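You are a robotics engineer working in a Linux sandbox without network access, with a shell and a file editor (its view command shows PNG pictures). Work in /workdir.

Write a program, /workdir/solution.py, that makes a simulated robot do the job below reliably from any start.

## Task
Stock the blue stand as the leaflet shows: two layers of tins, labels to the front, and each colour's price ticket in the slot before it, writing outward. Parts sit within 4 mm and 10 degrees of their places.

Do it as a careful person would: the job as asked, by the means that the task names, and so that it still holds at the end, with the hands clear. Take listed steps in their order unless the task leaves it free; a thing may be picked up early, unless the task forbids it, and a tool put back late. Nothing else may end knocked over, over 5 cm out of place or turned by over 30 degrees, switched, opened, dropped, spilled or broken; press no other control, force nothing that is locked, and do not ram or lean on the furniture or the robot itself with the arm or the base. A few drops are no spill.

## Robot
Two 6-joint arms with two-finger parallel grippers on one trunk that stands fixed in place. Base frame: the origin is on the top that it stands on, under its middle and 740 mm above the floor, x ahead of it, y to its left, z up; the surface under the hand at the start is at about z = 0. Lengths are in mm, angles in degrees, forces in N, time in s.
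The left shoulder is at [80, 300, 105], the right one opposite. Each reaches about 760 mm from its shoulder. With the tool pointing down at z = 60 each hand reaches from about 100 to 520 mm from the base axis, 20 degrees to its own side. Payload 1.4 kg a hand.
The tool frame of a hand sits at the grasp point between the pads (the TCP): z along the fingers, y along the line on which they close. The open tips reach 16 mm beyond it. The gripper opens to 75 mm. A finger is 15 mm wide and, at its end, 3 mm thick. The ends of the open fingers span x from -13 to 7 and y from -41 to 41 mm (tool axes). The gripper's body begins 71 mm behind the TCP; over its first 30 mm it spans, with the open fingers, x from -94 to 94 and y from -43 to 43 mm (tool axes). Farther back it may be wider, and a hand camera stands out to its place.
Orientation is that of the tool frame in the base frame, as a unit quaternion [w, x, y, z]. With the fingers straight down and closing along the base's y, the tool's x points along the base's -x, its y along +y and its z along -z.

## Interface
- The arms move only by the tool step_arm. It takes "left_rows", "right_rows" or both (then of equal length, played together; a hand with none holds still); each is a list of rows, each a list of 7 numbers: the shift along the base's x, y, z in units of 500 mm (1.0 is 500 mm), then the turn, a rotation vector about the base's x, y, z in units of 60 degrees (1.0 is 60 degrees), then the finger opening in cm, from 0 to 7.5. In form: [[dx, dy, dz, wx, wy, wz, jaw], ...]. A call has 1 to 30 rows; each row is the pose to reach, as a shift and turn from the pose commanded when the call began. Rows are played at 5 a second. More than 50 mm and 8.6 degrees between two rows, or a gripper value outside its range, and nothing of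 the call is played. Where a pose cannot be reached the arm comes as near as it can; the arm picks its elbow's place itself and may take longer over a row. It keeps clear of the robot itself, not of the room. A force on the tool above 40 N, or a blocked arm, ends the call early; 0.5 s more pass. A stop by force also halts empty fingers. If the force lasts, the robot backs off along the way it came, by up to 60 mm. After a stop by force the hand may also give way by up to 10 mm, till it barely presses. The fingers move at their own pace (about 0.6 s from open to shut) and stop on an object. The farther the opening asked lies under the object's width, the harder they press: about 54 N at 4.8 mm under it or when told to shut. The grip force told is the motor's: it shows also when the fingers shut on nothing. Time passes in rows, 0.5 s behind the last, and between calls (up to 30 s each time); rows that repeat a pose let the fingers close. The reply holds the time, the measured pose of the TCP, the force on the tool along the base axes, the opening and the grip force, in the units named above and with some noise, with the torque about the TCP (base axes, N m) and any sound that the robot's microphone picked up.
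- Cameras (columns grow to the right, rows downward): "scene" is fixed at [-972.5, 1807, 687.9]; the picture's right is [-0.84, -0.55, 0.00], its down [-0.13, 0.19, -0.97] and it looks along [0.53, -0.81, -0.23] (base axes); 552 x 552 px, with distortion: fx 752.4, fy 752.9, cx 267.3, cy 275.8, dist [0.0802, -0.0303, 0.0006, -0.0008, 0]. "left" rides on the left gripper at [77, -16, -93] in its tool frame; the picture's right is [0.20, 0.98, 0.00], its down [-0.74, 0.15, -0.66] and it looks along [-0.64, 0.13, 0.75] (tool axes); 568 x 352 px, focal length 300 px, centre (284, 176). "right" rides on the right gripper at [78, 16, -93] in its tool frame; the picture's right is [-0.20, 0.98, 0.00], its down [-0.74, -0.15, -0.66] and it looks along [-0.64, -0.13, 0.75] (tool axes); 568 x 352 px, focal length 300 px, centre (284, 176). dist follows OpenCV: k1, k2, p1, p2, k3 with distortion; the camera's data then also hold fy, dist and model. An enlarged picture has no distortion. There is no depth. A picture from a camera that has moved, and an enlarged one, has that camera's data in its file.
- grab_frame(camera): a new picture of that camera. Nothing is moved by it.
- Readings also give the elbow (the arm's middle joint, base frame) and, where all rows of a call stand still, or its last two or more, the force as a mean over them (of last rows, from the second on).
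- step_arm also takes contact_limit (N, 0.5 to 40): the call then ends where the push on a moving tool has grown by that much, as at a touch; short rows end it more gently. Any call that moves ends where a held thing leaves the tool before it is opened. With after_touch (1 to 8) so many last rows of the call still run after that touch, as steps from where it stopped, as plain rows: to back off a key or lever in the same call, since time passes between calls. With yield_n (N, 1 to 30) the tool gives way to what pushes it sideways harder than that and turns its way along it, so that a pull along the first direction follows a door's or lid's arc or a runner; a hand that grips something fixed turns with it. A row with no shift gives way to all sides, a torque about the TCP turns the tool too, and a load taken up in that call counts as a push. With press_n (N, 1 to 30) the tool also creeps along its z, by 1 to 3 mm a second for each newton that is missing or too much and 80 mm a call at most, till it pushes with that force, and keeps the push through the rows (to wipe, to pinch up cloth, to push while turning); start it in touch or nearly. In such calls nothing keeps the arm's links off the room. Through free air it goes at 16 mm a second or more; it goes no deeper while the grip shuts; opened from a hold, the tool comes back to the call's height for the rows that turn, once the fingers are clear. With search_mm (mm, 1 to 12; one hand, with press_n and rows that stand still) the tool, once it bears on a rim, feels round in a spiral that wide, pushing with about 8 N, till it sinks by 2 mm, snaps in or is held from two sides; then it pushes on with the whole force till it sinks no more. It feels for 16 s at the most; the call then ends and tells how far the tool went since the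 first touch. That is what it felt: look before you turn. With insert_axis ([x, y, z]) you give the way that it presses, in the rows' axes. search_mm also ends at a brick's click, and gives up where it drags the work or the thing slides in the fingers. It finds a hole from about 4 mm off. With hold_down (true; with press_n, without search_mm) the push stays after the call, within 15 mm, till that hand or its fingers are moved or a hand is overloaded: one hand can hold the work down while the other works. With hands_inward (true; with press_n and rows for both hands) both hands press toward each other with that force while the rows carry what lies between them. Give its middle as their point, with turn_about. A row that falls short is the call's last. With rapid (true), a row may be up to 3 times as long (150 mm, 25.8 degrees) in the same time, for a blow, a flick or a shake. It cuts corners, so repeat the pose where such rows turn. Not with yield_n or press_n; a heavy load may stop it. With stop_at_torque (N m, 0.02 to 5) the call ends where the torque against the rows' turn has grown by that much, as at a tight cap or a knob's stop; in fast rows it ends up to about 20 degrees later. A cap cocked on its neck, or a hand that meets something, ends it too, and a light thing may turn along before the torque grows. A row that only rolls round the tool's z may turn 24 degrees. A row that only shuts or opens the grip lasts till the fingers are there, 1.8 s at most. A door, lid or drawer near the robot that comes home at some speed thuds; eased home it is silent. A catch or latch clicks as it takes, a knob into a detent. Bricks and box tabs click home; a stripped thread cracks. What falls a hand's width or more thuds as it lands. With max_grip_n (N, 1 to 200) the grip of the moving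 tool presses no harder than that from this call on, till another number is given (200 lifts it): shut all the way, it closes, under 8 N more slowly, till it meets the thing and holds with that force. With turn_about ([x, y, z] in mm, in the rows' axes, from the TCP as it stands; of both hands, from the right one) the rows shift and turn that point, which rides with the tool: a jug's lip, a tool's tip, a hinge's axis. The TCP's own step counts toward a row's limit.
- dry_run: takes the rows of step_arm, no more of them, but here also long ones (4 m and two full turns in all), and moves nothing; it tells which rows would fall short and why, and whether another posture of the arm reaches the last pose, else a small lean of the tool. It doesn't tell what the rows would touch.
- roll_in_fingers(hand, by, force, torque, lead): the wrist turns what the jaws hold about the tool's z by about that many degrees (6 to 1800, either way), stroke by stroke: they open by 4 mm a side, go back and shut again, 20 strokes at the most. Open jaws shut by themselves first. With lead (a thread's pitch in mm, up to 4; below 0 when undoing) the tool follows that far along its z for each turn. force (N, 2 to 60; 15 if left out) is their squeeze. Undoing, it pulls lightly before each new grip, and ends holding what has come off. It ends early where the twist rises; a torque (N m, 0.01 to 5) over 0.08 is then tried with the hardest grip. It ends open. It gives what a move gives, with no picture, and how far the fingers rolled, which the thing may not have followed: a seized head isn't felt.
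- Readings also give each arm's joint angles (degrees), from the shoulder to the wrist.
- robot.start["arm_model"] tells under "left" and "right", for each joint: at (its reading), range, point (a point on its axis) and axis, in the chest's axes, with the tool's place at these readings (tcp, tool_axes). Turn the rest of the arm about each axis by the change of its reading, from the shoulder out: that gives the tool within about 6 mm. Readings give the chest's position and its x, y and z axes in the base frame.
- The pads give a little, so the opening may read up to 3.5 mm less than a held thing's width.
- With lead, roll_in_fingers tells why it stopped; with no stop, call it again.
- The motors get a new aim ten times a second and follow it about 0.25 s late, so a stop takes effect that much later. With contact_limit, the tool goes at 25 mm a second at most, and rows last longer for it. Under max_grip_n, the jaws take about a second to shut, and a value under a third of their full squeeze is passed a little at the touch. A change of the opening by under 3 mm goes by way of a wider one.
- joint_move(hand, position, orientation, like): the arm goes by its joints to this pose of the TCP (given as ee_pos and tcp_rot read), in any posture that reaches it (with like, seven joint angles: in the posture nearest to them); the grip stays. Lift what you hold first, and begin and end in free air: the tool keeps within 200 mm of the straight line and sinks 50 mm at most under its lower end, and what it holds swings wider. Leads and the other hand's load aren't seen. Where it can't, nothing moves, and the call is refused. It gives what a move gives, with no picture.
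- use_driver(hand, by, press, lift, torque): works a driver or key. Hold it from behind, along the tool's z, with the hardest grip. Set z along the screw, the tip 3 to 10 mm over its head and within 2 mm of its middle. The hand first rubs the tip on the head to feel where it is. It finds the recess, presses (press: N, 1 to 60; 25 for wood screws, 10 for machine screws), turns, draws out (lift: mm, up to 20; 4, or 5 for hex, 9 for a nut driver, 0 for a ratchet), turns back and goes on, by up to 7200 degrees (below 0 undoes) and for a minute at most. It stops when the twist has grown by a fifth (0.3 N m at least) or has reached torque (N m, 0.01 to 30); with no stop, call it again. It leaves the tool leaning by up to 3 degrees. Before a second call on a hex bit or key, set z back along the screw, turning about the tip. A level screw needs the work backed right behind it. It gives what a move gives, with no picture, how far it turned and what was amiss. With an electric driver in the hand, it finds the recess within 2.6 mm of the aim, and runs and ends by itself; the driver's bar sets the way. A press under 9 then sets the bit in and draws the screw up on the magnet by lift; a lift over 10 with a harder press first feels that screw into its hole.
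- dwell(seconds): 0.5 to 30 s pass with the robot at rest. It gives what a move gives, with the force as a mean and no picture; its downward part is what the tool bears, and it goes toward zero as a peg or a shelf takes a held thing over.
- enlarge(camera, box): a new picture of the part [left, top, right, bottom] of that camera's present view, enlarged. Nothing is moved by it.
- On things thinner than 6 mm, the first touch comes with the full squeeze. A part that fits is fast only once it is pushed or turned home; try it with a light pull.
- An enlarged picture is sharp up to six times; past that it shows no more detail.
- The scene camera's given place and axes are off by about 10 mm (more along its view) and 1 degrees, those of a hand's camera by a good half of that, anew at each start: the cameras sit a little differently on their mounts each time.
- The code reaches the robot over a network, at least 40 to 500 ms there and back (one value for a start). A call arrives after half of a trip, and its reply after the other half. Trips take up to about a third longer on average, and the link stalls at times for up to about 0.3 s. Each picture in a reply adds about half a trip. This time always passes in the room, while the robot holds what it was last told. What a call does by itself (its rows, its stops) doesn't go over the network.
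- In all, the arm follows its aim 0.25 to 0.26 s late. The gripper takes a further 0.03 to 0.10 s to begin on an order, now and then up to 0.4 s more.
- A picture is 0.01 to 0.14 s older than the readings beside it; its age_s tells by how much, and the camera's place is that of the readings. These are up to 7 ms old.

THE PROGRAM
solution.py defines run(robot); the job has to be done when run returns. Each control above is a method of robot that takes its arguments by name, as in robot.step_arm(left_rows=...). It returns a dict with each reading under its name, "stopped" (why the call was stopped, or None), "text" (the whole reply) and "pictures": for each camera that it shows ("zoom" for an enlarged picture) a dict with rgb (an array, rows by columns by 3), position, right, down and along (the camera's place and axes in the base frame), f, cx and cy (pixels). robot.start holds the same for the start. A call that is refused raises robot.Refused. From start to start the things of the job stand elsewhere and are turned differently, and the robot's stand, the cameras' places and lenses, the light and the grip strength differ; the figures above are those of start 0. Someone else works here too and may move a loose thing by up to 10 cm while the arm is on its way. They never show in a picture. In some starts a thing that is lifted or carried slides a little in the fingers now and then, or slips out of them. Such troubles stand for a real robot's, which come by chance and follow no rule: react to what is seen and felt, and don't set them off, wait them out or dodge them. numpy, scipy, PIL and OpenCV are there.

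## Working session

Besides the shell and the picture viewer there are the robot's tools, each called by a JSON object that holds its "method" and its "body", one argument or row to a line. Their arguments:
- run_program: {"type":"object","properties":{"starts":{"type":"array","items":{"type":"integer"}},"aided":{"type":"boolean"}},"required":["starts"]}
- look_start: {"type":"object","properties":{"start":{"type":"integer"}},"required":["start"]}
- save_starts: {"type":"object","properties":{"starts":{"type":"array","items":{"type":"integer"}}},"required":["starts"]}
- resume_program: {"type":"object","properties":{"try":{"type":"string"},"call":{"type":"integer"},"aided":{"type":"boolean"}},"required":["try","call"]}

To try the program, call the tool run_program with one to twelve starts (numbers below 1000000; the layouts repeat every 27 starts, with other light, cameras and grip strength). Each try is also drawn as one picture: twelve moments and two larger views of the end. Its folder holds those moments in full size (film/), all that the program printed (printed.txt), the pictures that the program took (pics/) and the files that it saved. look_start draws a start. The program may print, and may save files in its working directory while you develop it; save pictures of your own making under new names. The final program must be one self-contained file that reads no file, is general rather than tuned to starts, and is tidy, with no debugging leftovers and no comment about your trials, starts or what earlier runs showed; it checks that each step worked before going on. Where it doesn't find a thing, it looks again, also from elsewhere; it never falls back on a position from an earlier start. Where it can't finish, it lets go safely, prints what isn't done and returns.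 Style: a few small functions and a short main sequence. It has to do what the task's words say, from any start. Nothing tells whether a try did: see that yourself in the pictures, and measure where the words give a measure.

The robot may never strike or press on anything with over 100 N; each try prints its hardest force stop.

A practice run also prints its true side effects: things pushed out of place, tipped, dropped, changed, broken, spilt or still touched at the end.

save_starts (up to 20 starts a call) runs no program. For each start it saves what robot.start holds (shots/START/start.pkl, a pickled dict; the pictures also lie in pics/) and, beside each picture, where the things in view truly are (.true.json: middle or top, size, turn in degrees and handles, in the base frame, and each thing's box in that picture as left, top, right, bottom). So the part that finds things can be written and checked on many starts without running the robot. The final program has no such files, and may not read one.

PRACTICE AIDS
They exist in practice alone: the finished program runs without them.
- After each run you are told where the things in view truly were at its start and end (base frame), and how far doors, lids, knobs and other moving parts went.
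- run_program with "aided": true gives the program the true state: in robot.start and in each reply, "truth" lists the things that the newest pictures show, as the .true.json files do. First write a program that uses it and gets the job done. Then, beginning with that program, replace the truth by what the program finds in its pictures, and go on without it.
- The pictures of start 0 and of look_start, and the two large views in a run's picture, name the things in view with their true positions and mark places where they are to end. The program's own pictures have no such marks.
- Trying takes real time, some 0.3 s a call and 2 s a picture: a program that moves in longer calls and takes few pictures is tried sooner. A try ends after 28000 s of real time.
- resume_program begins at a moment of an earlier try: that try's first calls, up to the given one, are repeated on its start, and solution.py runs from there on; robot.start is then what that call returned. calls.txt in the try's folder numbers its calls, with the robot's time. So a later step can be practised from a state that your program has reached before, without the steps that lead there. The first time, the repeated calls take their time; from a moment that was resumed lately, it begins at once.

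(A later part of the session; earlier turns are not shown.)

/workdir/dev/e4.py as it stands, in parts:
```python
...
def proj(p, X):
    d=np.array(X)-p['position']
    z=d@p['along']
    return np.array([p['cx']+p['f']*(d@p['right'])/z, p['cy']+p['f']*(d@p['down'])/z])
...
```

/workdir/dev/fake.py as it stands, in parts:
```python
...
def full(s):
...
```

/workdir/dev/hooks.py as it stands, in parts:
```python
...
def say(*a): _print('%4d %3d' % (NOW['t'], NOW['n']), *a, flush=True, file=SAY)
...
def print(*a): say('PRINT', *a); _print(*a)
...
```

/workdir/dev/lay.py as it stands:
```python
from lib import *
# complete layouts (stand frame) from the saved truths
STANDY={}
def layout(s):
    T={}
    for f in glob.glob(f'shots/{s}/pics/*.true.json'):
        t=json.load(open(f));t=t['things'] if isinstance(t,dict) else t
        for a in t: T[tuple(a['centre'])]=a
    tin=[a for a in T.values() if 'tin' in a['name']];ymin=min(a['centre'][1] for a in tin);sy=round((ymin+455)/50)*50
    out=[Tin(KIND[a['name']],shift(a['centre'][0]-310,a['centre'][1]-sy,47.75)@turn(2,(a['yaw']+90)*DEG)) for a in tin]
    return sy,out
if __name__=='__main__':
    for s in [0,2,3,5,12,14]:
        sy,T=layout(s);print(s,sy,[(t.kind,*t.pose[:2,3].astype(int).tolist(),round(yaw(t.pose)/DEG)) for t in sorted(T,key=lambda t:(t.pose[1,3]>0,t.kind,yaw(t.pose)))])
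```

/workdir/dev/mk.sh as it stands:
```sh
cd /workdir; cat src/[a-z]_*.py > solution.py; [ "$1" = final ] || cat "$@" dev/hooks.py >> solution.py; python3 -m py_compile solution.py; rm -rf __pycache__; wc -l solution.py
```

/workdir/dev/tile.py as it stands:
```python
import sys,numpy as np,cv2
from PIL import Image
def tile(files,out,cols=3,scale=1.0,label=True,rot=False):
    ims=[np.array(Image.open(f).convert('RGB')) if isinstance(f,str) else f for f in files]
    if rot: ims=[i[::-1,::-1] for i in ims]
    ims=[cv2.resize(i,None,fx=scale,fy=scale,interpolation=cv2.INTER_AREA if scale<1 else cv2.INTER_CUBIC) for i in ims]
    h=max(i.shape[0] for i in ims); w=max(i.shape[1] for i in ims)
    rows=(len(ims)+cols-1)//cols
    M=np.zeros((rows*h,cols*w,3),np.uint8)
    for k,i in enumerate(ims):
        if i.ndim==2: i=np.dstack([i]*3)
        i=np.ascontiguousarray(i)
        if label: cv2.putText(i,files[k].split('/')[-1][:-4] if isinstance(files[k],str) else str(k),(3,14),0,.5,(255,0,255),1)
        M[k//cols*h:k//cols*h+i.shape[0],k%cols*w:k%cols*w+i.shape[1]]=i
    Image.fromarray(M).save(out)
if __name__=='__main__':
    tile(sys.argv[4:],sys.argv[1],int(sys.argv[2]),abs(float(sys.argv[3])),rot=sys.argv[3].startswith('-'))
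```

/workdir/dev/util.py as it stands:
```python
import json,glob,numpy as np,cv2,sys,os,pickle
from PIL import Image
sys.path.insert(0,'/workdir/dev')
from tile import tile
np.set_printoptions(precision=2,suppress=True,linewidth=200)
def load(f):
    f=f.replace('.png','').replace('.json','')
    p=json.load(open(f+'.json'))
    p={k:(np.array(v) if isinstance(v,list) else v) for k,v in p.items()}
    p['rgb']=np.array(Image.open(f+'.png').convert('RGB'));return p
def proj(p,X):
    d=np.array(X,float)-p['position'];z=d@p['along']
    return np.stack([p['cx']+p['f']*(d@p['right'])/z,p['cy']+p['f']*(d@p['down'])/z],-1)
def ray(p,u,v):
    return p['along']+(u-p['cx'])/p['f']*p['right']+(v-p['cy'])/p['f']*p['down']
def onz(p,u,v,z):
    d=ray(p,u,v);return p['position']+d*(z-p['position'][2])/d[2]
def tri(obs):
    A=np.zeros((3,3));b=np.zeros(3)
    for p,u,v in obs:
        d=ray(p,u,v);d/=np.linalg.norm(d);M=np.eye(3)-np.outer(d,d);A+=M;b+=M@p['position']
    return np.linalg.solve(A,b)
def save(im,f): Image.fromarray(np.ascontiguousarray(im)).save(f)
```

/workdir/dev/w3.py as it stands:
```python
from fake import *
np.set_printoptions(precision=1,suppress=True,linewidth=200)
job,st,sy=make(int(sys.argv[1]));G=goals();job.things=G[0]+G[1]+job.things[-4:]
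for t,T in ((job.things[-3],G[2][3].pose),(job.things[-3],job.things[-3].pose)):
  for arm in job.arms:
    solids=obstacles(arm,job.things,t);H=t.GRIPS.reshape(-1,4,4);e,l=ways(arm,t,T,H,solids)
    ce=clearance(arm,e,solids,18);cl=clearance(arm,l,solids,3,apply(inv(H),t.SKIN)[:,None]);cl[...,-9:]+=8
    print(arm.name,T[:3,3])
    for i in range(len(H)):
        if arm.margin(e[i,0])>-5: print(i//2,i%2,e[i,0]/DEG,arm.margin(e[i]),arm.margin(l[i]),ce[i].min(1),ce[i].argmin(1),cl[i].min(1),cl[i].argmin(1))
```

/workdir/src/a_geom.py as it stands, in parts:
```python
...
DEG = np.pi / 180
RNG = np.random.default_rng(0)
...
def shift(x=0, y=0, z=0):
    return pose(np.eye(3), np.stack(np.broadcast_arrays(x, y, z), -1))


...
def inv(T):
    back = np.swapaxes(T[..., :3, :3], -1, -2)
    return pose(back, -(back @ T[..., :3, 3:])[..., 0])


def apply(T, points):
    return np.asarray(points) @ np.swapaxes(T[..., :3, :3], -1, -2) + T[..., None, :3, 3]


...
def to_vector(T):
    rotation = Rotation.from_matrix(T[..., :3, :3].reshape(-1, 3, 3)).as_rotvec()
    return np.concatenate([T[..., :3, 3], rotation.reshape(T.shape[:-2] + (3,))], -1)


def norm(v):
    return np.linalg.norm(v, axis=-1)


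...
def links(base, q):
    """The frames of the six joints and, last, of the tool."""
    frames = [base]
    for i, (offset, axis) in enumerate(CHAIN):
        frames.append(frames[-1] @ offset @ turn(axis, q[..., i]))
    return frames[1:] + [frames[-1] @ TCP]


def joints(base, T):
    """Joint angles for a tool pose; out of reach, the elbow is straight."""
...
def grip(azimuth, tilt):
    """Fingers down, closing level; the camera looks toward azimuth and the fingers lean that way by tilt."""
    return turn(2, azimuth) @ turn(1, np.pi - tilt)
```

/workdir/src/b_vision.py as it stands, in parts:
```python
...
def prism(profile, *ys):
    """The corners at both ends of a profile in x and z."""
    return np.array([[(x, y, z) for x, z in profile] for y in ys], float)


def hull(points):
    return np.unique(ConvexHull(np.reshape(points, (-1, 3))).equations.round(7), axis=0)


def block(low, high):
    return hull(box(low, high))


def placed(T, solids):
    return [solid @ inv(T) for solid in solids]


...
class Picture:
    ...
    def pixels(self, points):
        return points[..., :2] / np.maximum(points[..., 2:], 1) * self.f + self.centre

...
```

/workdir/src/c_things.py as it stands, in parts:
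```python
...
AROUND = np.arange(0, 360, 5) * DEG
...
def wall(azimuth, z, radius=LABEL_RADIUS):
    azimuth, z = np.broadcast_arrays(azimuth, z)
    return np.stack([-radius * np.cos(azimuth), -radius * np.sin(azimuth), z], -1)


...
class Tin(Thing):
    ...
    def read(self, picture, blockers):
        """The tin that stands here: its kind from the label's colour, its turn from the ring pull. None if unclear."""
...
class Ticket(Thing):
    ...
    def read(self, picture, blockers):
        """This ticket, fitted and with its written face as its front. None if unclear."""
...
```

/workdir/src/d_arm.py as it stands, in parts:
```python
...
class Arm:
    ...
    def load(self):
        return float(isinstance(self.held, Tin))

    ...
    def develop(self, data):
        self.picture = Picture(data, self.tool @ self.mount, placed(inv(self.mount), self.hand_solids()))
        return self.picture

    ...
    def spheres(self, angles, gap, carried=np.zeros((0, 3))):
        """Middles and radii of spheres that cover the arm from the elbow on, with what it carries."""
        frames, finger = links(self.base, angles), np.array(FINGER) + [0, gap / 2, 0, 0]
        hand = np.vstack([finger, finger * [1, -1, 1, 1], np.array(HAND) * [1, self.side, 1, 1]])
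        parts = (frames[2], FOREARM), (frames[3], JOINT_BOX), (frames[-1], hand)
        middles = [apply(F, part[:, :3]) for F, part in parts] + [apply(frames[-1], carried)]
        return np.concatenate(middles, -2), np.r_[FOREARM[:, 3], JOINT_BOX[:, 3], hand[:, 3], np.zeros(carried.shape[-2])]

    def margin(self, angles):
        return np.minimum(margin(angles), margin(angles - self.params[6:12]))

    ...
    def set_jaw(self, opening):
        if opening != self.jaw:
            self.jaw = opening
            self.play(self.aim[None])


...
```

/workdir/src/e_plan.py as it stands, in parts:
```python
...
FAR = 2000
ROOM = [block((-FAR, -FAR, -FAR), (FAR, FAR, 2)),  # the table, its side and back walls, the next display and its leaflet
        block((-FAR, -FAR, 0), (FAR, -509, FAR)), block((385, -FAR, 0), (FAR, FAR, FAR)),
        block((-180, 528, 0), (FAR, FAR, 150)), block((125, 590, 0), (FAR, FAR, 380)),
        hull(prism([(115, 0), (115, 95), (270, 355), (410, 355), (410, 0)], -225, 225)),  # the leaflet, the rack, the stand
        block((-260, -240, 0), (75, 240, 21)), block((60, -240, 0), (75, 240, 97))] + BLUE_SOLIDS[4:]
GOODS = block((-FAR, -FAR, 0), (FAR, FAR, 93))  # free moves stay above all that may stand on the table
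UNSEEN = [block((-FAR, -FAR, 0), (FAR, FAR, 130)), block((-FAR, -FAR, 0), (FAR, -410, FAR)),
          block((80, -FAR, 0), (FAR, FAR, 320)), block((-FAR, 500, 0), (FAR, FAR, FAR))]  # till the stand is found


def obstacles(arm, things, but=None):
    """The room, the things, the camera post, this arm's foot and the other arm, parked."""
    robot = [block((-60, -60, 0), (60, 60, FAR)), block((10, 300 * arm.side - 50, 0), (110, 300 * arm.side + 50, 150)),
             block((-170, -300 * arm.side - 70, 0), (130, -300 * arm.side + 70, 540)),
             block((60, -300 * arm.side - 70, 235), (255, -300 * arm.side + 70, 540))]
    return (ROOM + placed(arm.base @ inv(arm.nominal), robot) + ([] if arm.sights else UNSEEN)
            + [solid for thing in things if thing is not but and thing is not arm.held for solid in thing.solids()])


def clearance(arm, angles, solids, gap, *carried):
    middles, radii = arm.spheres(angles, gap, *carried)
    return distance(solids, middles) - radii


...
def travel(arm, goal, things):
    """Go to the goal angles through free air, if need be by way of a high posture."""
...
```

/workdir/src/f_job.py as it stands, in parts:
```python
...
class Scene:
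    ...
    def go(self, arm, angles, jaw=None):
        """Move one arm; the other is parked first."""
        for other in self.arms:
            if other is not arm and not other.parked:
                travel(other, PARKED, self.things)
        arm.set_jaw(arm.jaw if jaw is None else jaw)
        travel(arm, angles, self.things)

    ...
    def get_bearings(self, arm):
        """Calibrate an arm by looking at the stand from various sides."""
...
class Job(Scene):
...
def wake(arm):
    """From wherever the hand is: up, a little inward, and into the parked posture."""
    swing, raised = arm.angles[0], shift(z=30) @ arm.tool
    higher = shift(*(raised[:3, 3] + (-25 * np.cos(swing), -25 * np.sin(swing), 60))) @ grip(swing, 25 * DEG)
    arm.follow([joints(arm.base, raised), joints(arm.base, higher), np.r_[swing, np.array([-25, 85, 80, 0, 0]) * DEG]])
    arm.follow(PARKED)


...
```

```bash
cd /workdir && sed -i 's/for t,T in .*/K=int(sys.argv[2]);tt=[t for t in job.things[-4:] if t.kind==K][0]\nfor t,T in ((tt,G[2][K].pose),(tt,tt.pose)):/; s/cl\[...,-9:\]+=8/cl[...,-9:]+=12/; s/if arm.margin(e\[i,0\])>-5:/if arm.margin(e[i,0])>-5 and ce[i].min()>-15:/' dev/w3.py && export OMP_NUM_THREADS=1 && python3 dev/w3.py 1 2; python3 dev/w3.py 2 2
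```

```text
left [-73.8 -55.5  28.9]
3 0 [-69.9  39.4  54.3  75.3  -1.2  20.7] [26.4 23.1 17.7 11. ] [26.4 22.4 21.8 12.7  7.2] [ 9.5  9.5  9.7 17.8] [0 0 0 0] [ 6.   9.6  9.5  7.6 16. ] [60  0  0  0  0]
4 0 [-68.5  29.8  70.3  59.5   2.8  21.9] [42.2 39.  34.  28.4] [42.2 38.4 37.7 29.5 19. ] [12.5 13.4 13.4 23. ] [33 53 53 53] [ 6.  13.9 13.9 23.1 26.7] [60 53 53 53  1]
5 0 [-66.9  22.1  84.   44.3   7.3  22.5] [57.4 54.2 49.2 43.1] [57.4 53.6 52.9 44.8 35.2] [13.1 13.3 13.3 19.9] [33 53 53 53] [ 6.  13.8 13.8 23.  19.9] [60 53 53 53  1]
6 0 [-65.   16.1  96.2  29.   12.2  22.5] [58.8 59.6 59.6 56.8] [58.8 59.6 59.6 60.  50.5] [14.2 15.7 15.7 18.7] [33 53 53 53] [ 6.  15.  16.2 25.4 39.9] [60 60 53 53 53]
right [-73.8 -55.5  28.9]
0 0 [ 27.2 -32.5 149.6  28.6 -22.7 121.6] [-3.6 -3.6 -3.6  2.6] [-0.3 -0.4 -0.4 -1.5 -3.6] [ 8.3 10.9 15.1 20.4] [32 12 13 48] [ 0.1  4.8  7.8 20.1 27.6] [ 3 60 60 56 54]
0 1 [ 62.   22.1  88.3  85.4  13.5 -25.2] [16.3 13.2  8.3  3.5] [16.3 12.5 11.9  3.5  3.7] [-9.6 -9.6  0.9 21.5] [ 4  4 11 49] [-9.6 -9.1 -8.5 19.2 34.5] [ 4  4  4 11  2]
1 1 [ 60.   13.6  95.5  77.1   9.3 -29.1] [24.6 21.2 16.1  7.1] [24.6 20.6 19.9 11.2  3.5] [-5.2  0.5 11.7 19.2] [11 12 13 53] [-5.2  1.1  1.1 23.9 40.6] [11 12 12 49 49]
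2 1 [ 57.3   5.4 102.8  69.2   4.2 -32.8] [32.5 29.1 23.8 15.3] [32.5 28.4 27.7 18.7  8.3] [ 4.  11.4 12.4 18.7] [12 13 49 49] [ 4.  12.9 12.9 22.  36.5] [12 49 49 49 49]
3 1 [ 53.9  -2.5 109.9  61.6  -1.9 -36.3] [40.1 36.5 31.1 22.2] [40.1 35.8 35.1 26.  15.6] [12.3 13.3 13.3 20. ] [17 51 51 53] [ 6.  13.7 13.7 22.9 37.4] [60 51 51 51 51]
4 1 [ 49.7  -9.8 117.   54.3  -9.1 -39.7] [38.  40.8 38.2 27.7] [38.  41.3 41.9 33.  22.8] [12.5 13.4 13.4 23. ] [17 53 53 53] [ 6.  13.9 13.9 23.1 37.6] [60 53 53 53 53]
5 1 [ 44.6 -16.2 123.8  47.3 -17.6 -42.8] [31.2 34.  38.6 31.4] [31.2 34.5 35.1 39.7 29.6] [13.1 13.3 13.3 19.9] [17 53 53 53] [ 6.  13.8 13.8 23.  37.5] [60 53 53 53 53]
6 1 [ 38.7 -21.3 130.4  40.2 -27.4 -45.5] [24.6 27.5 32.1 33.1] [24.6 28.  28.6 35.5 36.2] [11.8 15.7 15.7 18.7] [ 8 53 53 53] [ 6.  15.  16.2 25.4 39.9] [60 60 53 53 53]
left [-165.4 -198.4   29. ]
right [-165.4 -198.4   29. ]
0 1 [ 59.4 -10.7 124.8  84.2   8.2 -23.3] [17.5 13.5  7.6  2.9] [17.5 12.7 11.9  2.8 -5. ] [ 6.9  9.8  9.8 24.7] [58 24 24 17] [ 6.  14.1 14.1  9.9  7.2] [60 27 27 27 19]
1 1 [ 55.4 -21.3 127.8  82.3   4.8 -28.2] [19.4 15.5  9.8  3.2] [19.4 14.7 14.   4.6 -2.2] [-2.8  3.3  3.3 13.2] [58 31 31 24] [-2.8  7.5  7.5 13.2  9.4] [58 31 31 27 19]
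4 1 [ 27.  -48.6 135.3  82.1 -16.7 -55.4] [19.6 16.5 12.  -0.2] [19.6 15.9 15.3  7.9  0.6] [-14.  -14.  -11.8   1.4] [52 52 58 24] [-14.  -14.  -14.    8.7  11.6] [52 52 52 58 21]
left [-73.8 -55.5  28.9]
6 0 [-69.7  33.6  70.9  36.2   9.3  18.8] [50.9 48.6 44.6 53.1] [50.9 48.2 47.7 41.6 32.5] [ 3.  15.7 12.1 18.7] [58 53 57 53] [ 3.  15.  16.2  1.9  1.1] [58 60 53 49 28]
right [-73.8 -55.5  28.9]
1 0 [  9.3 -27.5 131.3  69.6  -9.1  99.4] [17.2 17.2 17.2 12.4] [17.2 17.2 17.2 16.2  4.9] [-8.2  3.7 14.2 19.2] [13  8 48 52] [-8.2  6.7  9.7 23.9 38.4] [13  8  8 48 48]
1 1 [ 48.5  -5.5 116.   73.7  10.3 -40.6] [28.  24.3 18.7  9.7] [28.  23.5 22.8 12.9  3.4] [-9.6 -5.6 14.2 19.2] [11 12 49 53] [-9.6 -2.9 -2.6 23.9 42.4] [11 13 13 49 49]
2 0 [ 19.6 -25.8 128.   73.1   1.7 109.5] [7.1 7.1 7.1 6.3] [7.1 7.  7.  5.8 3.4] [-3.  12.  12.4 18.7] [ 8  8 48 48] [-3.  12.9 12.9 22.  43. ] [ 8 48 48 48 48]
2 1 [ 43.5 -13.5 120.2  69.7   3.4 -46.6] [32.  28.2 22.6 13.7] [32.  27.4 26.7 16.9  5.9] [-2.3 11.  12.4 18.7] [13  8 49 49] [-2.3 12.9 12.9 22.  36.5] [13 49 49 49 49]
3 0 [ 28.  -49.2 141.9  63.7  10.1 118.7] [-2.1 -2.1 -2.1 -7.3] [-1.7 -1.8 -1.8 -3.5 -6.6] [ 9.3 20.9 29.1 32.2] [32 55 55 49] [ 3.1  4.1  7.1 10.2 33. ] [55 55 55 49 41]
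3 1 [ 36.9 -20.6 124.1  66.6  -5.  -53.1] [30.9 31.4 25.8 16. ] [30.9 30.6 29.8 20.1  9.5] [ 9.  13.3 13.3 20. ] [ 8 51 51 53] [ 6.  13.7 13.7 22.9 37.4] [60 51 51 51 51]
4 1 [ 28.8 -26.2 127.5  64.5 -15.1 -60.2] [27.5 30.6 28.  15.9] [27.5 31.1 31.8 22.3 12. ] [11.2 13.4 13.4 23. ] [ 8 53 53 53] [ 6.  13.9 13.9 23.1 37.6] [60 53 53 53 53]
5 1 [ 19.2 -29.5 130.5  63.7 -26.6 -68.5] [24.5 27.7 28.7 12.4] [24.5 28.2 28.9 23.  12.8] [ 7.1 13.3 13.3 19.9] [ 8 53 53 53] [ 6.  13.8 13.8 23.  37.5] [60 53 53 53 53]
6 1 [  9.  -29.5 132.7  64.5 -38.6 -78.5] [22.3 25.4 27.6  5.2] [22.3 25.9 26.6 21.6 10.8] [-3.3  8.8 15.7 18.7] [ 7  8 53 53] [-3.3 11.8 14.8 25.4 39.9] [ 7  8  8 53 53]
left [-155.9 -154.3   29. ]
right [-155.9 -154.3   29. ]
0 0 [-55.8 -27.4 135.1  87.2 -13.5  41.4] [14.5 10.4  4.4 -1.8] [ 14.5   9.6   8.8  -0.9 -10.8] [-13.9 -13.9  -5.   -1. ] [53 53 46 39] [-13.9 -13.9 -13.9   5.4  17.6] [53 53 53 46 38]
0 1 [ 44.1 -22.1 132.4  86.   11.8 -35.2] [15.7 11.6  5.6  0.9] [15.7 10.7  9.9  0.2 -9.9] [-4.1 -4.1 -2.4  4.2] [52 52 52 26] [-4.1 -4.1 -4.1  8.  16.3] [52 52 52 50 21]
1 0 [-45.8 -37.2 135.3  87.9  -8.   52.8] [13.8 10.   4.7 -1.4] [13.8  9.3  8.6 -0.1 -9.2] [-11.9 -11.9  -4.8  -0.1] [53 53 51 38] [-11.9 -11.9 -11.9   7.   16.5] [53 53 53 41 36]
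1 1 [ 36.4 -32.4 133.5  86.1   7.  -44.1] [15.6 11.7  6.2  1.1] [15.6 11.  10.2  1.3 -7.8] [-6.1 -6.1 -0.1  6.6] [52 52 50 24] [-6.1 -6.1 -6.1 10.8 15.9] [52 52 52 27 21]
2 1 [ 24.8 -41.  134.2  86.8  -0.  -56.2] [14.9 11.4  6.4  1.6] [14.9 10.7 10.   2.2 -5.6] [-8.2 -8.2  1.1  3.8] [52 52 31 24] [-8.2 -8.2 -8.2  4.3 14.2] [52 52 52 27 21]
3 0 [-11.5 -46.2 134.5  91.3  10.   87.5] [10.4  7.1  3.1  0.7] [10.4  6.5  5.9 -0.  -5.8] [-13.7 -12.5  -3.3  -0.5] [51 51 46 38] [-13.7  -9.5  -7.7  -6.8   9.4] [51 51 53 43 34]
3 1 [  8.2 -46.1 134.4  88.7  -9.5 -72.5] [13.   9.8  5.2  2.4] [13.   9.2  8.6  2.3 -3.4] [-10.4 -10.4  -0.7  -1. ] [52 52 31 24] [-10.4 -10.4 -10.4  -7.6   9.3] [52 52 52 27 19]
4 0 [  8.9 -42.3 133.5  95.2  19.  109. ] [ 6.5  3.1 -1.5 -9.7] [  6.5   2.5   1.8  -6.2 -14.7] [-11.3  -8.7  -4.    9.6] [51 51 46 38] [-11.3  -5.7  -5.6  12.5  20.2] [51 51 53 41 34]
4 1 [-12.2 -45.6 134.3  92.4 -20.  -93.4] [ 9.3  6.   1.4 -8.3] [  9.3   5.4   4.8  -2.9 -11.2] [-12.4 -12.4  -5.7   0.5] [52 52 31 24] [-12.4 -12.4 -12.4  11.2  18.4] [52 52 52 31 21]
5 1 [ -31.6  -39.1  134.    97.6  -27.5 -115.7] [  2.3   0.5  -4.6 -17.3] [  2.3  -0.2  -0.8  -9.2 -18.2] [-14.4 -14.4  -4.1   2.9] [52 52 31 24] [-14.4 -14.4 -14.4   5.4  21.3] [52 52 52 31 21]
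```

```bash
cd /workdir && cat > dev/foot.py <<'E'


def run(robot):
    job = Job(robot); L, R = job.arms
    for arm in job.arms: wake(arm)
    for arm in job.arms: job.get_bearings(arm)
    out = []
    job.go(R, joints(R.base, R.base @ shift(150, 0, 80) @ grip(60 * DEG, 0)), 18)
    cmd = links(R.nominal, R.reading)[-1]
    for az in (90, 72, 108):
      for dy in (0, 50):
        for tilt in (-10, 0, 10, 20, 30, 40):
            xs = np.arange(140, 55, -4.)
            T = R.nominal @ shift(xs, dy, 50 - 105) @ grip(az * DEG, tilt * DEG)
            rows = np.c_[(T - cmd)[:, :3, 3] / 500, to_vector(T @ inv(cmd))[:, 3:] / (60 * DEG), [1.8] * len(T)]
            say(az, dy, tilt, robot.dry_run(right_rows=rows.tolist())['text'].replace('\n', ' '))
    n = len(ROOM); m, r = R.spheres(R.angles, 10)
    ROOM.extend(block(c - k - 10, c + k + 10) for c, k in zip(m, r) if k > 15)
    F = links(R.base, R.angles); target = F[0][:3, 3] + (0, 0, 0); dirs = []
    for k in range(6):
        angles = RNG.uniform([-100, -55, 30, 70, -70, -110], [30, 70, 135, 190, 70, 110], (300000, 6)) * DEG
        angles[:, 3] -= angles[:, 1] + angles[:, 2]
        angles = angles[L.margin(angles) > 4]; C = links(L.base, angles)[-1] @ L.mount
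        p = apply(inv(C), target[None])[:, 0]; px = L.picture.pixels(p); d = (C[:, :3, 3] - target) / norm(p)[:, None]
        ok = (norm(p) > 260) & (norm(p) < 400) & (abs(px[:, 0] - 284) < 120) & (abs(px[:, 1] - 120) < 25) & (p[:, 2] > 0) & (abs(d[:, 2]) < .6)
        angles, d = angles[ok], d[ok]
        ok = clearance(L, angles, obstacles(L, []) + [GOODS], 75).min(-1) > 25
        angles, d = angles[ok], d[ok]
        if not len(d): break
        i = np.argmax(np.min([norm(d - e) for e in dirs], 0) if dirs else d[:, 0]); dirs.append(d[i])
        try: travel(L, angles[i], [])
        except Trouble: continue
        L.set_jaw(75); L.touch_up = np.eye(4)
        data = robot.grab_frame(camera='left')['pictures']['left']; pic = L.develop(data)
        out.append(dict(rgb=np.array(data['rgb']), f=pic.f, centre=pic.centre, camera=pic.camera, frames=F, base=R.base))
    pickle.dump(out, open('wrist.pkl', 'wb'))
E
sh dev/mk.sh dev/foot.py
```

```text
1369 solution.py
```

{"method": "run_program", "body": {
  "starts": [2]
}}

```text
start 2: the program ran to its end; ended at 177 s after 98 calls; force stops 0; side effects: none; picture: runs/016_start2/film.png
truly, at the start (base frame, mm): sardine tin middle [213.0, -512.0, 48.0], turned -129.0 degrees; sardine tin middle [240.0, 303.0, 48.0], turned -70.0 degrees; sardine tin middle [355.0, -607.0, 48.0], turned -116.0 degrees; sardine tin middle [380.0, 211.0, 48.0], turned -33.0 degrees; price ticket middle [168.0, -204.0, 29.0], turned -99.0 degrees; chili sardine tin middle [292.0, -476.0, 48.0], turned -117.0 degrees; chili sardine tin middle [221.0, -429.0, 48.0], turned -122.0 degrees; chili sardine tin middle [285.0, -559.0, 48.0], turned -25.0 degrees; chili sardine tin middle [228.0, 138.0, 48.0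], turned -47.0 degrees; price ticket middle [201.0, -8.0, 29.0], turned -99.0 degrees; corned beef tin middle [377.0, 127.0, 48.0], turned -153.0 degrees; corned beef tin middle [207.0, -594.0, 48.0], turned -115.0 degrees; corned beef tin middle [303.0, 174.0, 48.0], turned -102.0 degrees; corned beef tin middle [388.0, 293.0, 48.0], turned -88.0 degrees; price ticket middle [152.0, -303.0, 29.0], turned -99.0 degrees; meat loaf tin middle [368.0, -439.0, 48.0], turned -61.0 degrees
truly, at the end (base frame, mm): sardine tin middle [213.0, -512.0, 48.0], turned -129.0 degrees; sardine tin middle [240.0, 303.0, 48.0], turned -70.0 degrees; sardine tin middle [355.0, -607.0, 48.0], turned -116.0 degrees; sardine tin middle [380.0, 211.0, 48.0], turned -33.0 degrees; price ticket middle [168.0, -204.0, 29.0], turned -99.0 degrees; chili sardine tin middle [292.0, -476.0, 48.0], turned -117.0 degrees; chili sardine tin middle [221.0, -429.0, 48.0], turned -122.0 degrees; chili sardine tin middle [285.0, -559.0, 48.0], turned -25.0 degrees; chili sardine tin middle [228.0, 138.0, 48.0], turned -47.0 degrees; price ticket middle [201.0, -8.0, 29.0], turned -99.0 degrees; corned beef tin middle [377.0, 127.0, 48.0], turned -153.0 degrees; corned beef tin middle [207.0, -594.0, 48.0], turned -115.0 degrees; corned beef tin middle [303.0, 174.0, 48.0], turned -102.0 degrees; corned beef tin middle [388.0, 293.0, 48.0], turned -88.0 degrees; price ticket middle [152.0, -303.0, 29.0], turned -99.0 degrees; meat loaf tin middle [368.0, -439.0, 48.0], turned -61.0 degrees
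```

```bash
cd /workdir && head -3 runs/016_start2/say.txt | cut -c1-1500; sed -n 4,60p runs/016_start2/say.txt | cut -c9-150
```

```text
  63  24 bearings left [[np.int64(1), np.int64(1), np.int64(2), np.int64(1)], [0, 1, 1, 1]] [-240.4  449.5  101. ] [-0.5  0.3  2.4  0.2  0.4] [-7.3 -1.9  7.6]
 124  46 bearings right [[np.int64(1), np.int64(1), np.int64(2), np.int64(1)], [0, 1, 1, 1]] [-240.9 -150.2  100.3] [-0.1 -0.2  2.4  0.6  1. ] [  0.7   2.7 -15.4]
 130  49 90 0 -10 right hand would fall short: row 13, 14, 15, 16, 17, 18, 19, 20, 21, 22 (row 13: the arm would meet the robot's body; short by 6.0 mm and 0.0 degrees; no clear posture reaches the last pose from here)
 90 0 0 right hand would fall short: row 12, 13, 14, 15, 16, 17, 18, 19, 20, 21, 22 (row 12: the arm would meet the robot's body; short by 5.0
 90 0 10 right hand would fall short: row 11, 12, 13, 14, 15, 16, 17, 18, 19, 20, 21, 22 (row 11: the arm would meet the robot's body; short b
 90 0 20 right hand would fall short: row 11, 12, 13, 14, 15, 16, 17, 18, 19, 20, 21, 22 (row 11: the arm would meet the robot's body; short b
 90 0 30 right hand would fall short: row 12, 13, 14, 15, 16, 17, 18, 19, 20, 21, 22 (row 12: the arm would meet the robot's body; short by 5.
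 90 0 40 right hand would fall short: row 1, 2, 3, 4, 5, 6, 7, 8, 9, 10, 11, 12, 13, 14, 15, 16, 17, 18, 19, 20, 21, 22 (row 1: joint 6 at its
 90 50 -10 right hand would fall short: row 18, 19, 20, 21, 22 (row 18: the arm would meet the robot's body; short by 5.0 mm and 0.0 degrees; 
 90 50 0 right hand would fall short: row 15, 16, 17, 18, 19, 20, 21, 22 (row 15: the arm would meet the robot's body; short by 4.0 mm and 0.0
 90 50 10 right hand would fall short: row 13, 14, 15, 16, 17, 18, 19, 20, 21, 22 (row 13: the arm would meet the robot's body; short by 3.0 m
 90 50 20 right hand would fall short: row 12, 13, 14, 15, 16, 17, 18, 19, 20, 21, 22 (row 12: the arm would meet the robot's body; short by 5
 90 50 30 right hand would fall short: row 11, 12, 13, 14, 15, 16, 17, 18, 19, 20, 21, 22 (row 11: the arm would meet the robot's body; short 
 90 50 40 right hand would fall short: row 11, 12, 13, 14, 15, 16, 17, 18, 19, 20, 21, 22 (row 11: the arm would meet the robot's body; short 
 72 0 -10 right hand would fall short: row 13, 14, 15, 16, 17, 18, 19, 20, 21, 22 (row 13: the arm would meet the robot's body; short by 5.0 m
 72 0 0 right hand would fall short: row 12, 13, 14, 15, 16, 17, 18, 19, 20, 21, 22 (row 12: the arm would meet the robot's body; short by 6.0
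 72 0 10 right hand would fall short: row 11, 12, 13, 14, 15, 16, 17, 18, 19, 20, 21, 22 (row 11: the arm would meet the robot's body; short b
 72 0 20 right hand would fall short: row 10, 11, 12, 13, 14, 15, 16, 17, 18, 19, 20, 21, 22 (row 10: the arm would meet the robot's body; sho
 72 0 30 right hand would fall short: row 10, 11, 12, 13, 14, 15, 16, 17, 18, 19, 20, 21, 22 (row 10: the arm would meet the robot's body; sho
 72 0 40 right hand would fall short: row 10, 11, 12, 13, 14, 15, 16, 17, 18, 19, 20, 21, 22 (row 10: the arm would meet the robot's body; sho
 72 50 -10 right hand would fall short: row 12, 13, 14, 15, 16, 17, 18, 19, 20, 21, 22 (row 12: the arm would meet the robot's body; short by 
 72 50 0 right hand would fall short: row 12, 13, 14, 15, 16, 17, 18, 19, 20, 21, 22 (row 12: the arm would meet the robot's body; short by 4.
 72 50 10 right hand would fall short: row 13, 14, 15, 16, 17, 18, 19, 20, 21, 22 (row 13: the arm would meet the robot's body; short by 3.0 m
 72 50 20 right hand would fall short: row 11, 12, 13, 14, 15, 16, 17, 18, 19, 20, 21, 22 (row 11: the arm would meet the robot's body; short 
 72 50 30 right hand would fall short: row 10, 11, 12, 13, 14, 15, 16, 17, 18, 19, 20, 21, 22 (row 10: the arm would meet the robot's body; sh
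 72 50 40 right hand would fall short: row 8, 9, 10, 11, 12, 13, 14, 15, 16, 17, 18, 19, 20, 21, 22 (row 8: the arm would meet the robot's bod
 108 0 -10 right hand would fall short: row 10, 11, 12, 13, 14, 15, 16, 17, 18, 19, 20, 21, 22 (row 10: the arm would meet the robot's body; s
 108 0 0 right hand would fall short: row 10, 11, 12, 13, 14, 15, 16, 17, 18, 19, 20, 21, 22 (row 10: the arm would meet the robot's body; sho
 108 0 10 right hand would fall short: row 10, 11, 12, 13, 14, 15, 16, 17, 18, 19, 20, 21, 22 (row 10: the arm would meet the robot's body; sh
 108 0 20 right hand would fall short: row 11, 12, 13, 14, 15, 16, 17, 18, 19, 20, 21, 22 (row 11: the arm would meet the robot's body; short 
 108 0 30 right hand would fall short: row 1, 2, 3, 4, 5, 6, 7, 8, 9, 10, 11, 12, 13, 14, 15, 16, 17, 18, 19, 20, 21, 22 (row 1: joint 6 at it
 108 0 40 right hand would fall short: row 1, 2, 3, 4, 5, 6, 7, 8, 9, 10, 11, 12, 13, 14, 15, 16, 17, 18, 19, 20, 21, 22 (row 1: joint 6 at it
 108 50 -10 right hand would fall short: row 16, 17, 18, 19, 20, 21, 22 (row 16: the arm would meet the robot's body; short by 4.0 mm and 0.0 
 108 50 0 right hand would fall short: row 15, 16, 17, 18, 19, 20, 21, 22 (row 15: the arm would meet the robot's body; short by 5.0 mm and 0.
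 108 50 10 right hand would fall short: row 14, 15, 16, 17, 18, 19, 20, 21, 22 (row 14: the arm would meet the robot's body; short by 5.0 mm a
 108 50 20 right hand would fall short: row 14, 15, 16, 17, 18, 19, 20, 21, 22 (row 14: the arm would meet the robot's body; short by 6.0 mm a
 108 50 30 right hand would fall short: row 14, 15, 16, 17, 18, 19, 20, 21, 22 (row 14: the arm would meet the robot's body; short by 6.0 mm a
 108 50 40 right hand would fall short: row 1, 2, 3, 4, 5, 6, 7, 8, 9, 10, 11, 12, 13, 14, 15, 16, 17, 18, 19, 20, 21, 22 (row 1: joint 6 at i
 cpu 18
```

```bash
cd /workdir && cat > dev/w6.py <<'E'
from lib import *
W=pickle.load(open('runs/016_start2/wrist.pkl','rb'));ims=[]
def circz(r,z,x=0,y=0): return np.c_[x+r*np.cos(np.r_[AROUND,0]),y+r*np.sin(np.r_[AROUND,0]),np.full(73,z)]
for w in W:
    M=inv(w['camera']);F=w['frames'];px=lambda P:(lambda p:p[...,:2]/p[...,2:]*w['f']+w['centre'])(apply(M,P))
    k=1.3;im=cv2.resize(((w['rgb']/255.)**.55*255).astype(np.uint8),None,fx=k,fy=k,interpolation=cv2.INTER_CUBIC)
    for Fr,P,col in [(w['base'],circz(r,z),(255,0,0)) for r,z in ((35,-100),(35,-40),(50,0))]+[(w['base'],circz(20,z,-60,300),(0,255,0)) for z in (-100,0,100,200)]:
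        if apply(M@Fr,P)[:,2].min()>30: cv2.polylines(im,[np.int32((px(apply(Fr,P))+.5)*k)],False,col,1,cv2.LINE_AA)
    ims.append(im);print((inv(w['base'])@w['camera'])[:3,3].round())
ims+=[0*ims[0]]*(-len(ims)%2);save(np.vstack([np.hstack(ims[i:i+2]) for i in range(0,len(ims),2)]),'pics/w4.png')
E
python3 dev/w6.py; python3 dev/tile.py pics/z.png 6 0.55 $(for s in 0 1 2 3 5 6 8 9 10 11 12 13; do ls shots/$s/pics/*scene.png; done)
```

```text
[275. 209.  46.]
[ 47. 293. 171.]
[137. 362.  39.]
[219. 281. 165.]
[228. 305.  57.]
[ 72. 370. 127.]
```

View /workdir/pics/w4.png

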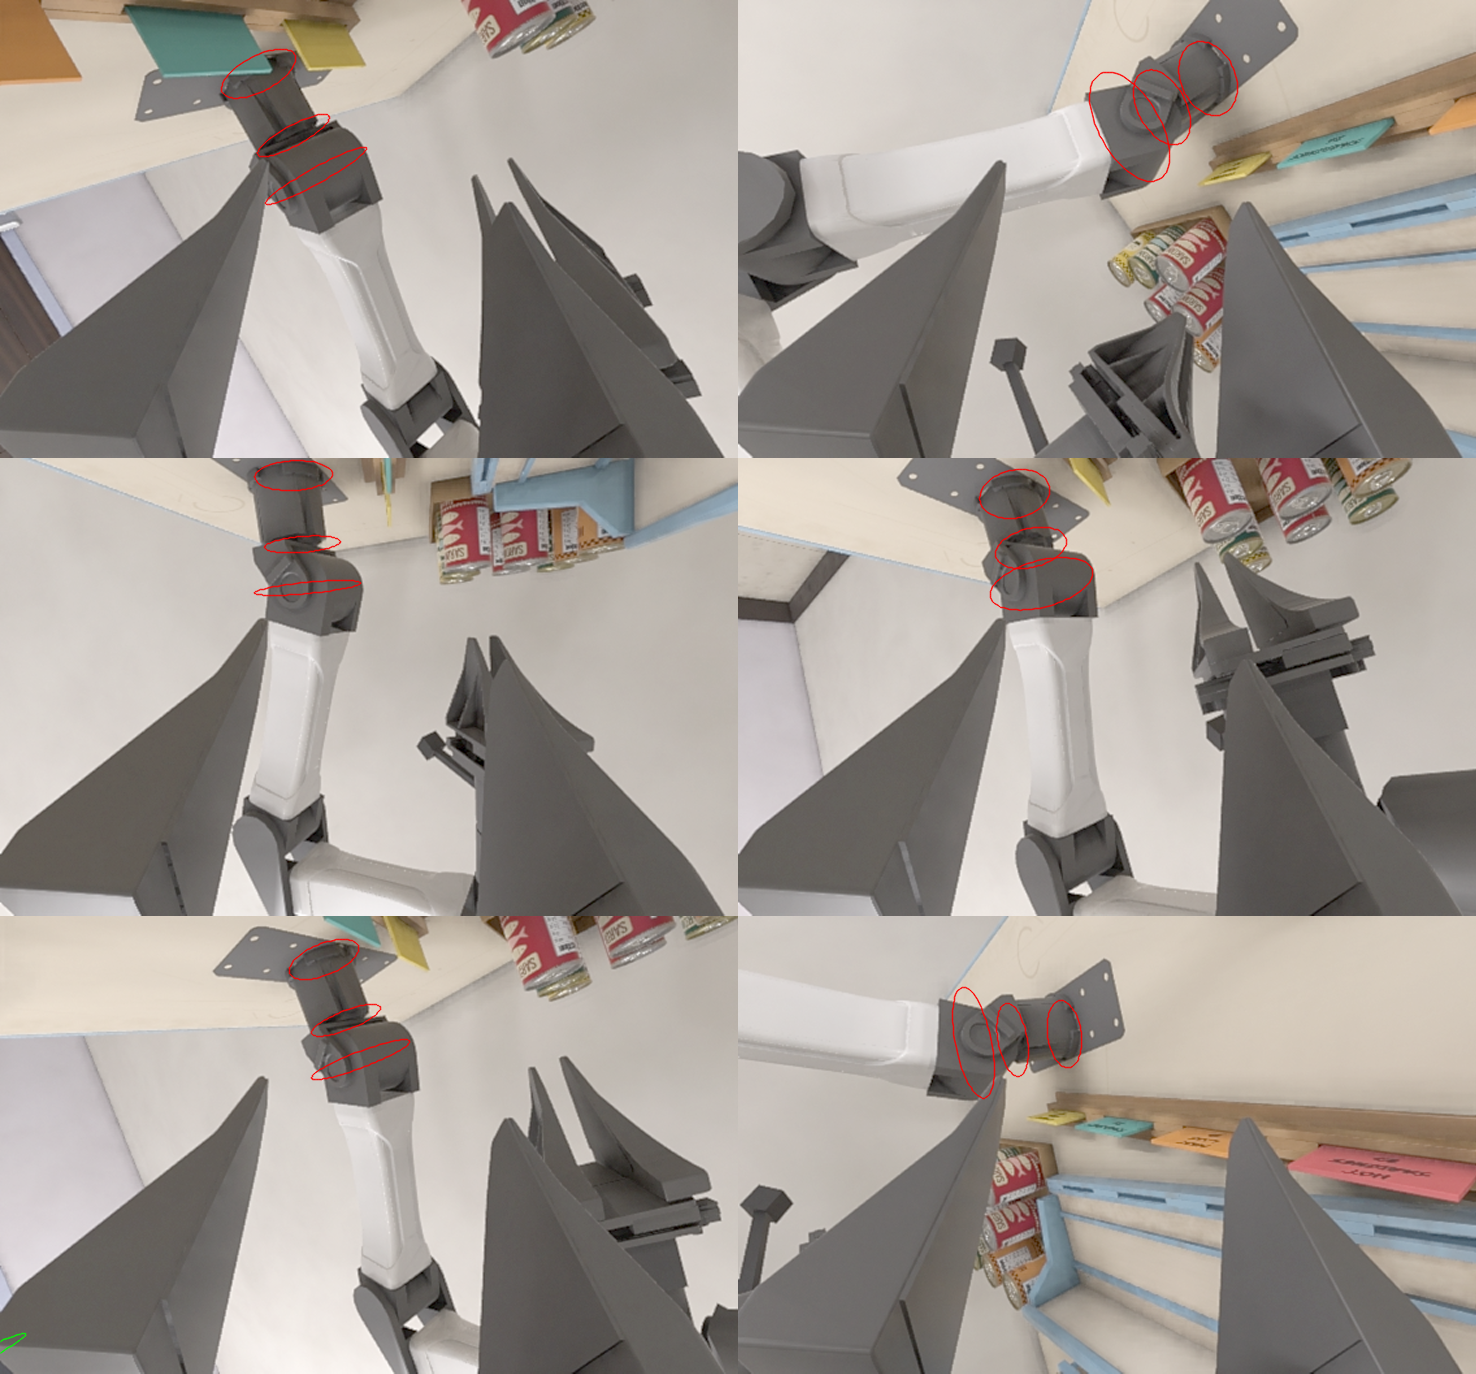

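View /workdir/pics/z.png

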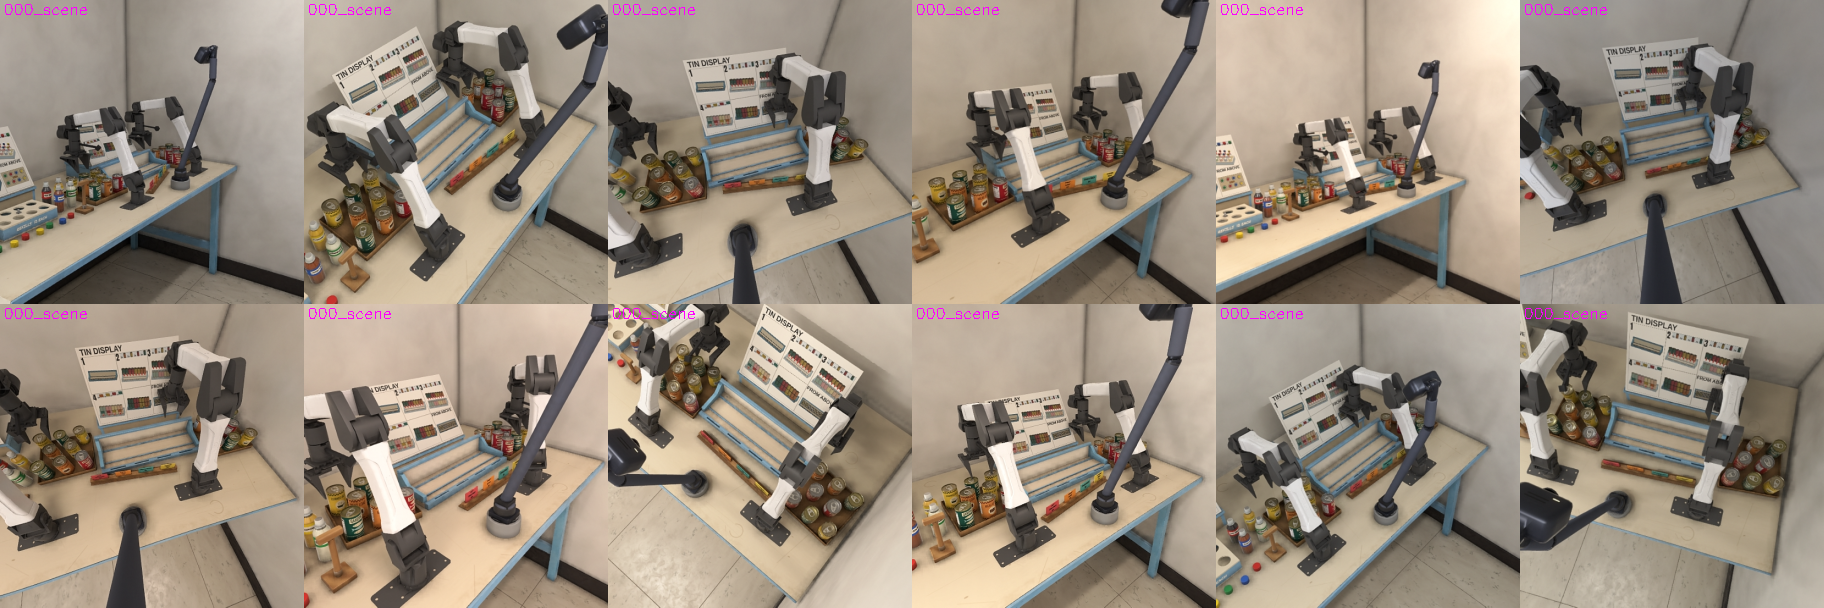

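```bash
cd /workdir && cat > dev/w7.py <<'E'
from lib import *
ims=[]
def circz(r,z,x=0,y=0): return np.c_[x+r*np.cos(np.r_[AROUND,0]),y+r*np.sin(np.r_[AROUND,0]),np.full(73,z)]
for s in (0,1,3,8,9,10,11,12):
    p=load(glob.glob(f'shots/{s}/pics/*scene.png')[0]);k=1.7
    im=cv2.resize(p['rgb'],None,fx=k,fy=k,interpolation=cv2.INTER_CUBIC)
    for r,z,x in ((45,0,0),(45,35,0),(30,100,0),(17,200,-35),(17,300,-70),(17,400,-105)): cv2.polylines(im,[np.int32(proj(p,circz(r,z,x))*k)],False,(0,255,0),1,cv2.LINE_AA)
    ims.append(cv2.getRectSubPix(im,(400,440),tuple(map(float,(proj(p,[-20,0,150])*k).clip(200,730)))))
save(np.vstack([np.hstack(ims[i:i+4]) for i in range(0,len(ims),4)]),'pics/w4.png')
E
python3 dev/w7.py
```

```text
(no output)
```

View /workdir/pics/w4.png

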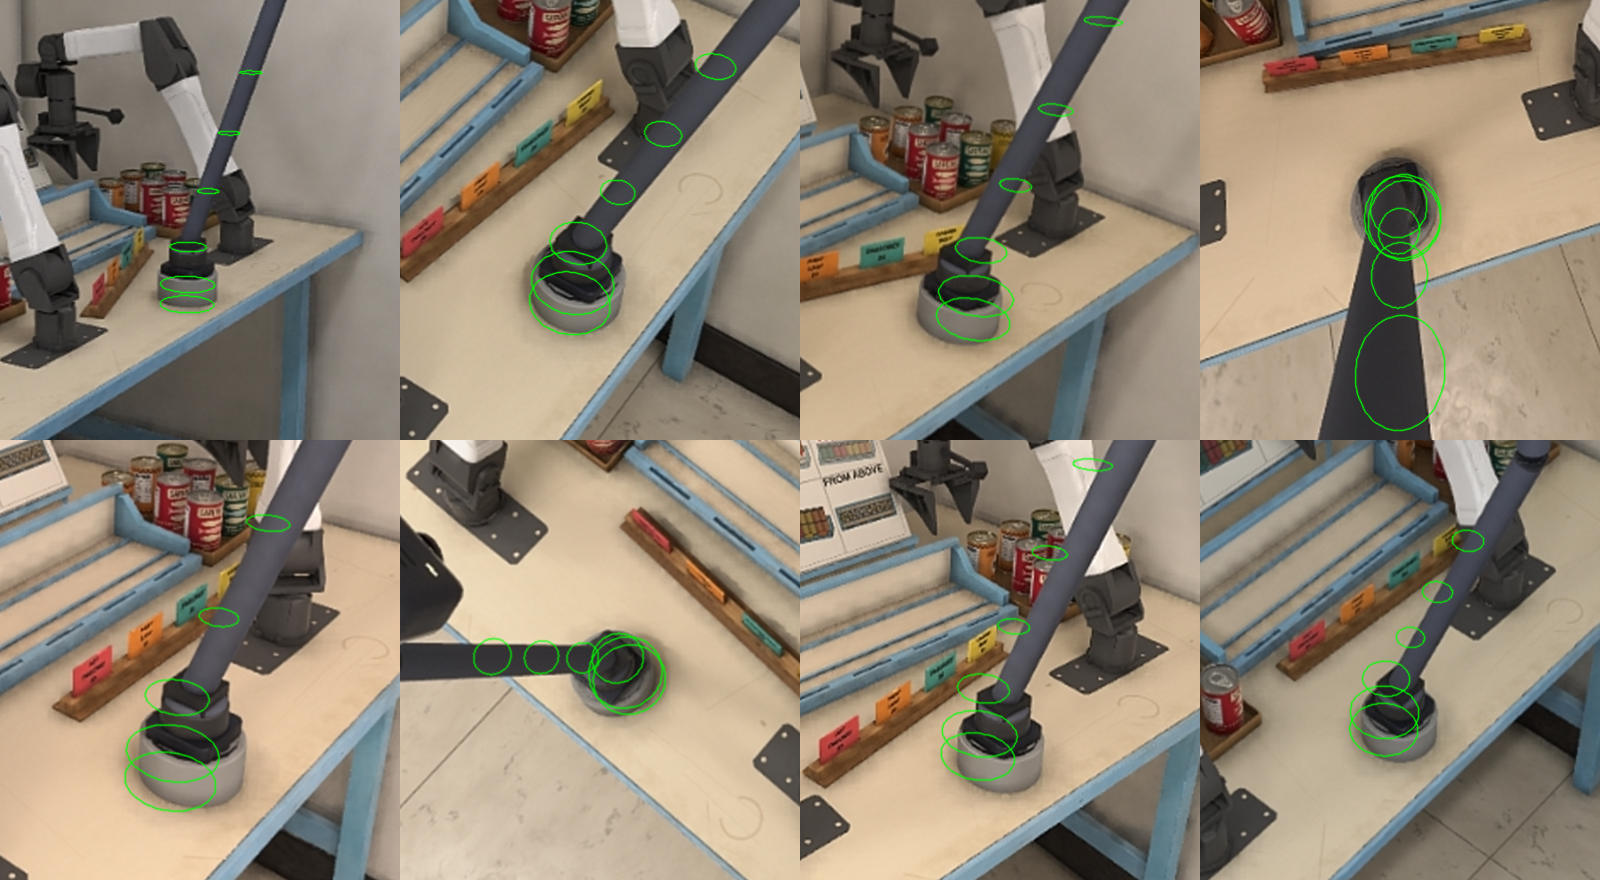

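```bash
cd /workdir && python3 - <<'E'
def sub(f,a,b):
    s=open(f).read();assert s.count(a)==1,(f,a,s.count(a));open(f,'w').write(s.replace(a,b))
f='src/e_plan.py'
sub(f,'''    robot = [block((-60, -60, 0), (60, 60, FAR)), block((10, 300 * arm.side - 50, 0), (110, 300 * arm.side + 50, 150)),
             block((-170,''','''    robot = [POST, *placed(arm.nominal, [SHOULDER]),
             block((-170,''')
sub(f,'''  # till the stand is found
''','''  # till the stand is found
POST = hull(prism([(60, 0), (45, 100), (-170, 800), (-280, 800), (-60, 0)], -50, 50))
SHOULDER = hull([wall(AROUND[::6], z, 60) for z in (-105, 45)])
''')
E
export OMP_NUM_THREADS=1; (python3 dev/fake.py t 0 1 2 3 4 5 6 8 9 10 11 12 13 > /tmp/f1.txt 2>&1 &) ; python3 dev/fake.py t 14 15 16 17 18 19 20 21 22 23 24 25 26; sleep 3; cat /tmp/f1.txt
```

```text
14 -50 ok 8 112s cpu 2s | | OR20 gL10 ! YR30 rR10 |
15 -150 ok 8 96s cpu 2s | | ! OR10 YR10 rR10 gR10 |
16 -150 FAIL 'no way' yellow ticket at y -55, z 28 5 25s cpu 1s | | ! OR10 !
17 -50 ok 7 113s cpu 2s | | OR20 gL10 YR10 rR10 |
18 -100 ok 7 94s cpu 2s | | OR10 YR10 gR10 rR10 |
19 -50 ok 7 96s cpu 2s | | OR20 YR10 gR20 rR10 |
20 -150 ok 10 138s cpu 2s | | ! OR10 ! YR0 YR20 rL10 gR10 |
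21 -50 ok 7 118s cpu 2s | | OR20 gL10 YR10 rL10 |
22 -50 ok 7 112s cpu 1s | | OR20 gL20 YR20 rR10 |
23 -100 ok 7 94s cpu 2s | | OR10 YR10 gR10 rR10 |
24 -150 ok 9 114s cpu 2s | | ! OR10 ! YR10 rL10 gR10 |
25 50 ok 7 113s cpu 1s | | gL20 OR10 rL10 YL10 |
26 -50 ok 7 118s cpu 1s | | OR20 gL20 YR20 rL10 |
0 -50 ok 7 98s cpu 2s | | OR20 gR10 YR10 rR20 |
1 -50 FAIL 'no way' yellow ticket at y -55, z 28 5 58s cpu 1s | | OR20 gL30 !
2 -150 FAIL 'no way' yellow ticket at y -55, z 28 5 25s cpu 0s | | ! OR10 !
3 50 ok 7 107s cpu 2s | | gL20 rL10 OL10 YR10 |
4 -50 FAIL 'no way' yellow ticket at y -55, z 28 5 58s cpu 1s | | OR20 gL30 !
5 50 ok 7 98s cpu 2s | | gL20 rL10 OL10 YL10 |
6 -150 FAIL 'no way' yellow ticket at y -55, z 28 5 26s cpu 1s | | ! OR10 !
8 -150 ok 8 108s cpu 2s | | ! OR10 YR20 rR10 gL10 |
9 -150 FAIL 'no way' yellow ticket at y -55, z 28 5 26s cpu 0s | | ! OR10 !
10 -50 FAIL 'no way' yellow ticket at y -55, z 28 5 58s cpu 1s | | OR20 gL20 !
11 -50 ok 7 112s cpu 2s | | OR20 YR10 gL10 rR30 |
12 -150 FAIL 'no way' yellow ticket at y -55, z 28 5 26s cpu 0s | | ! OR10 !
13 -100 ok 7 111s cpu 2s | | OR10 YR10 gL10 rR10 |
```

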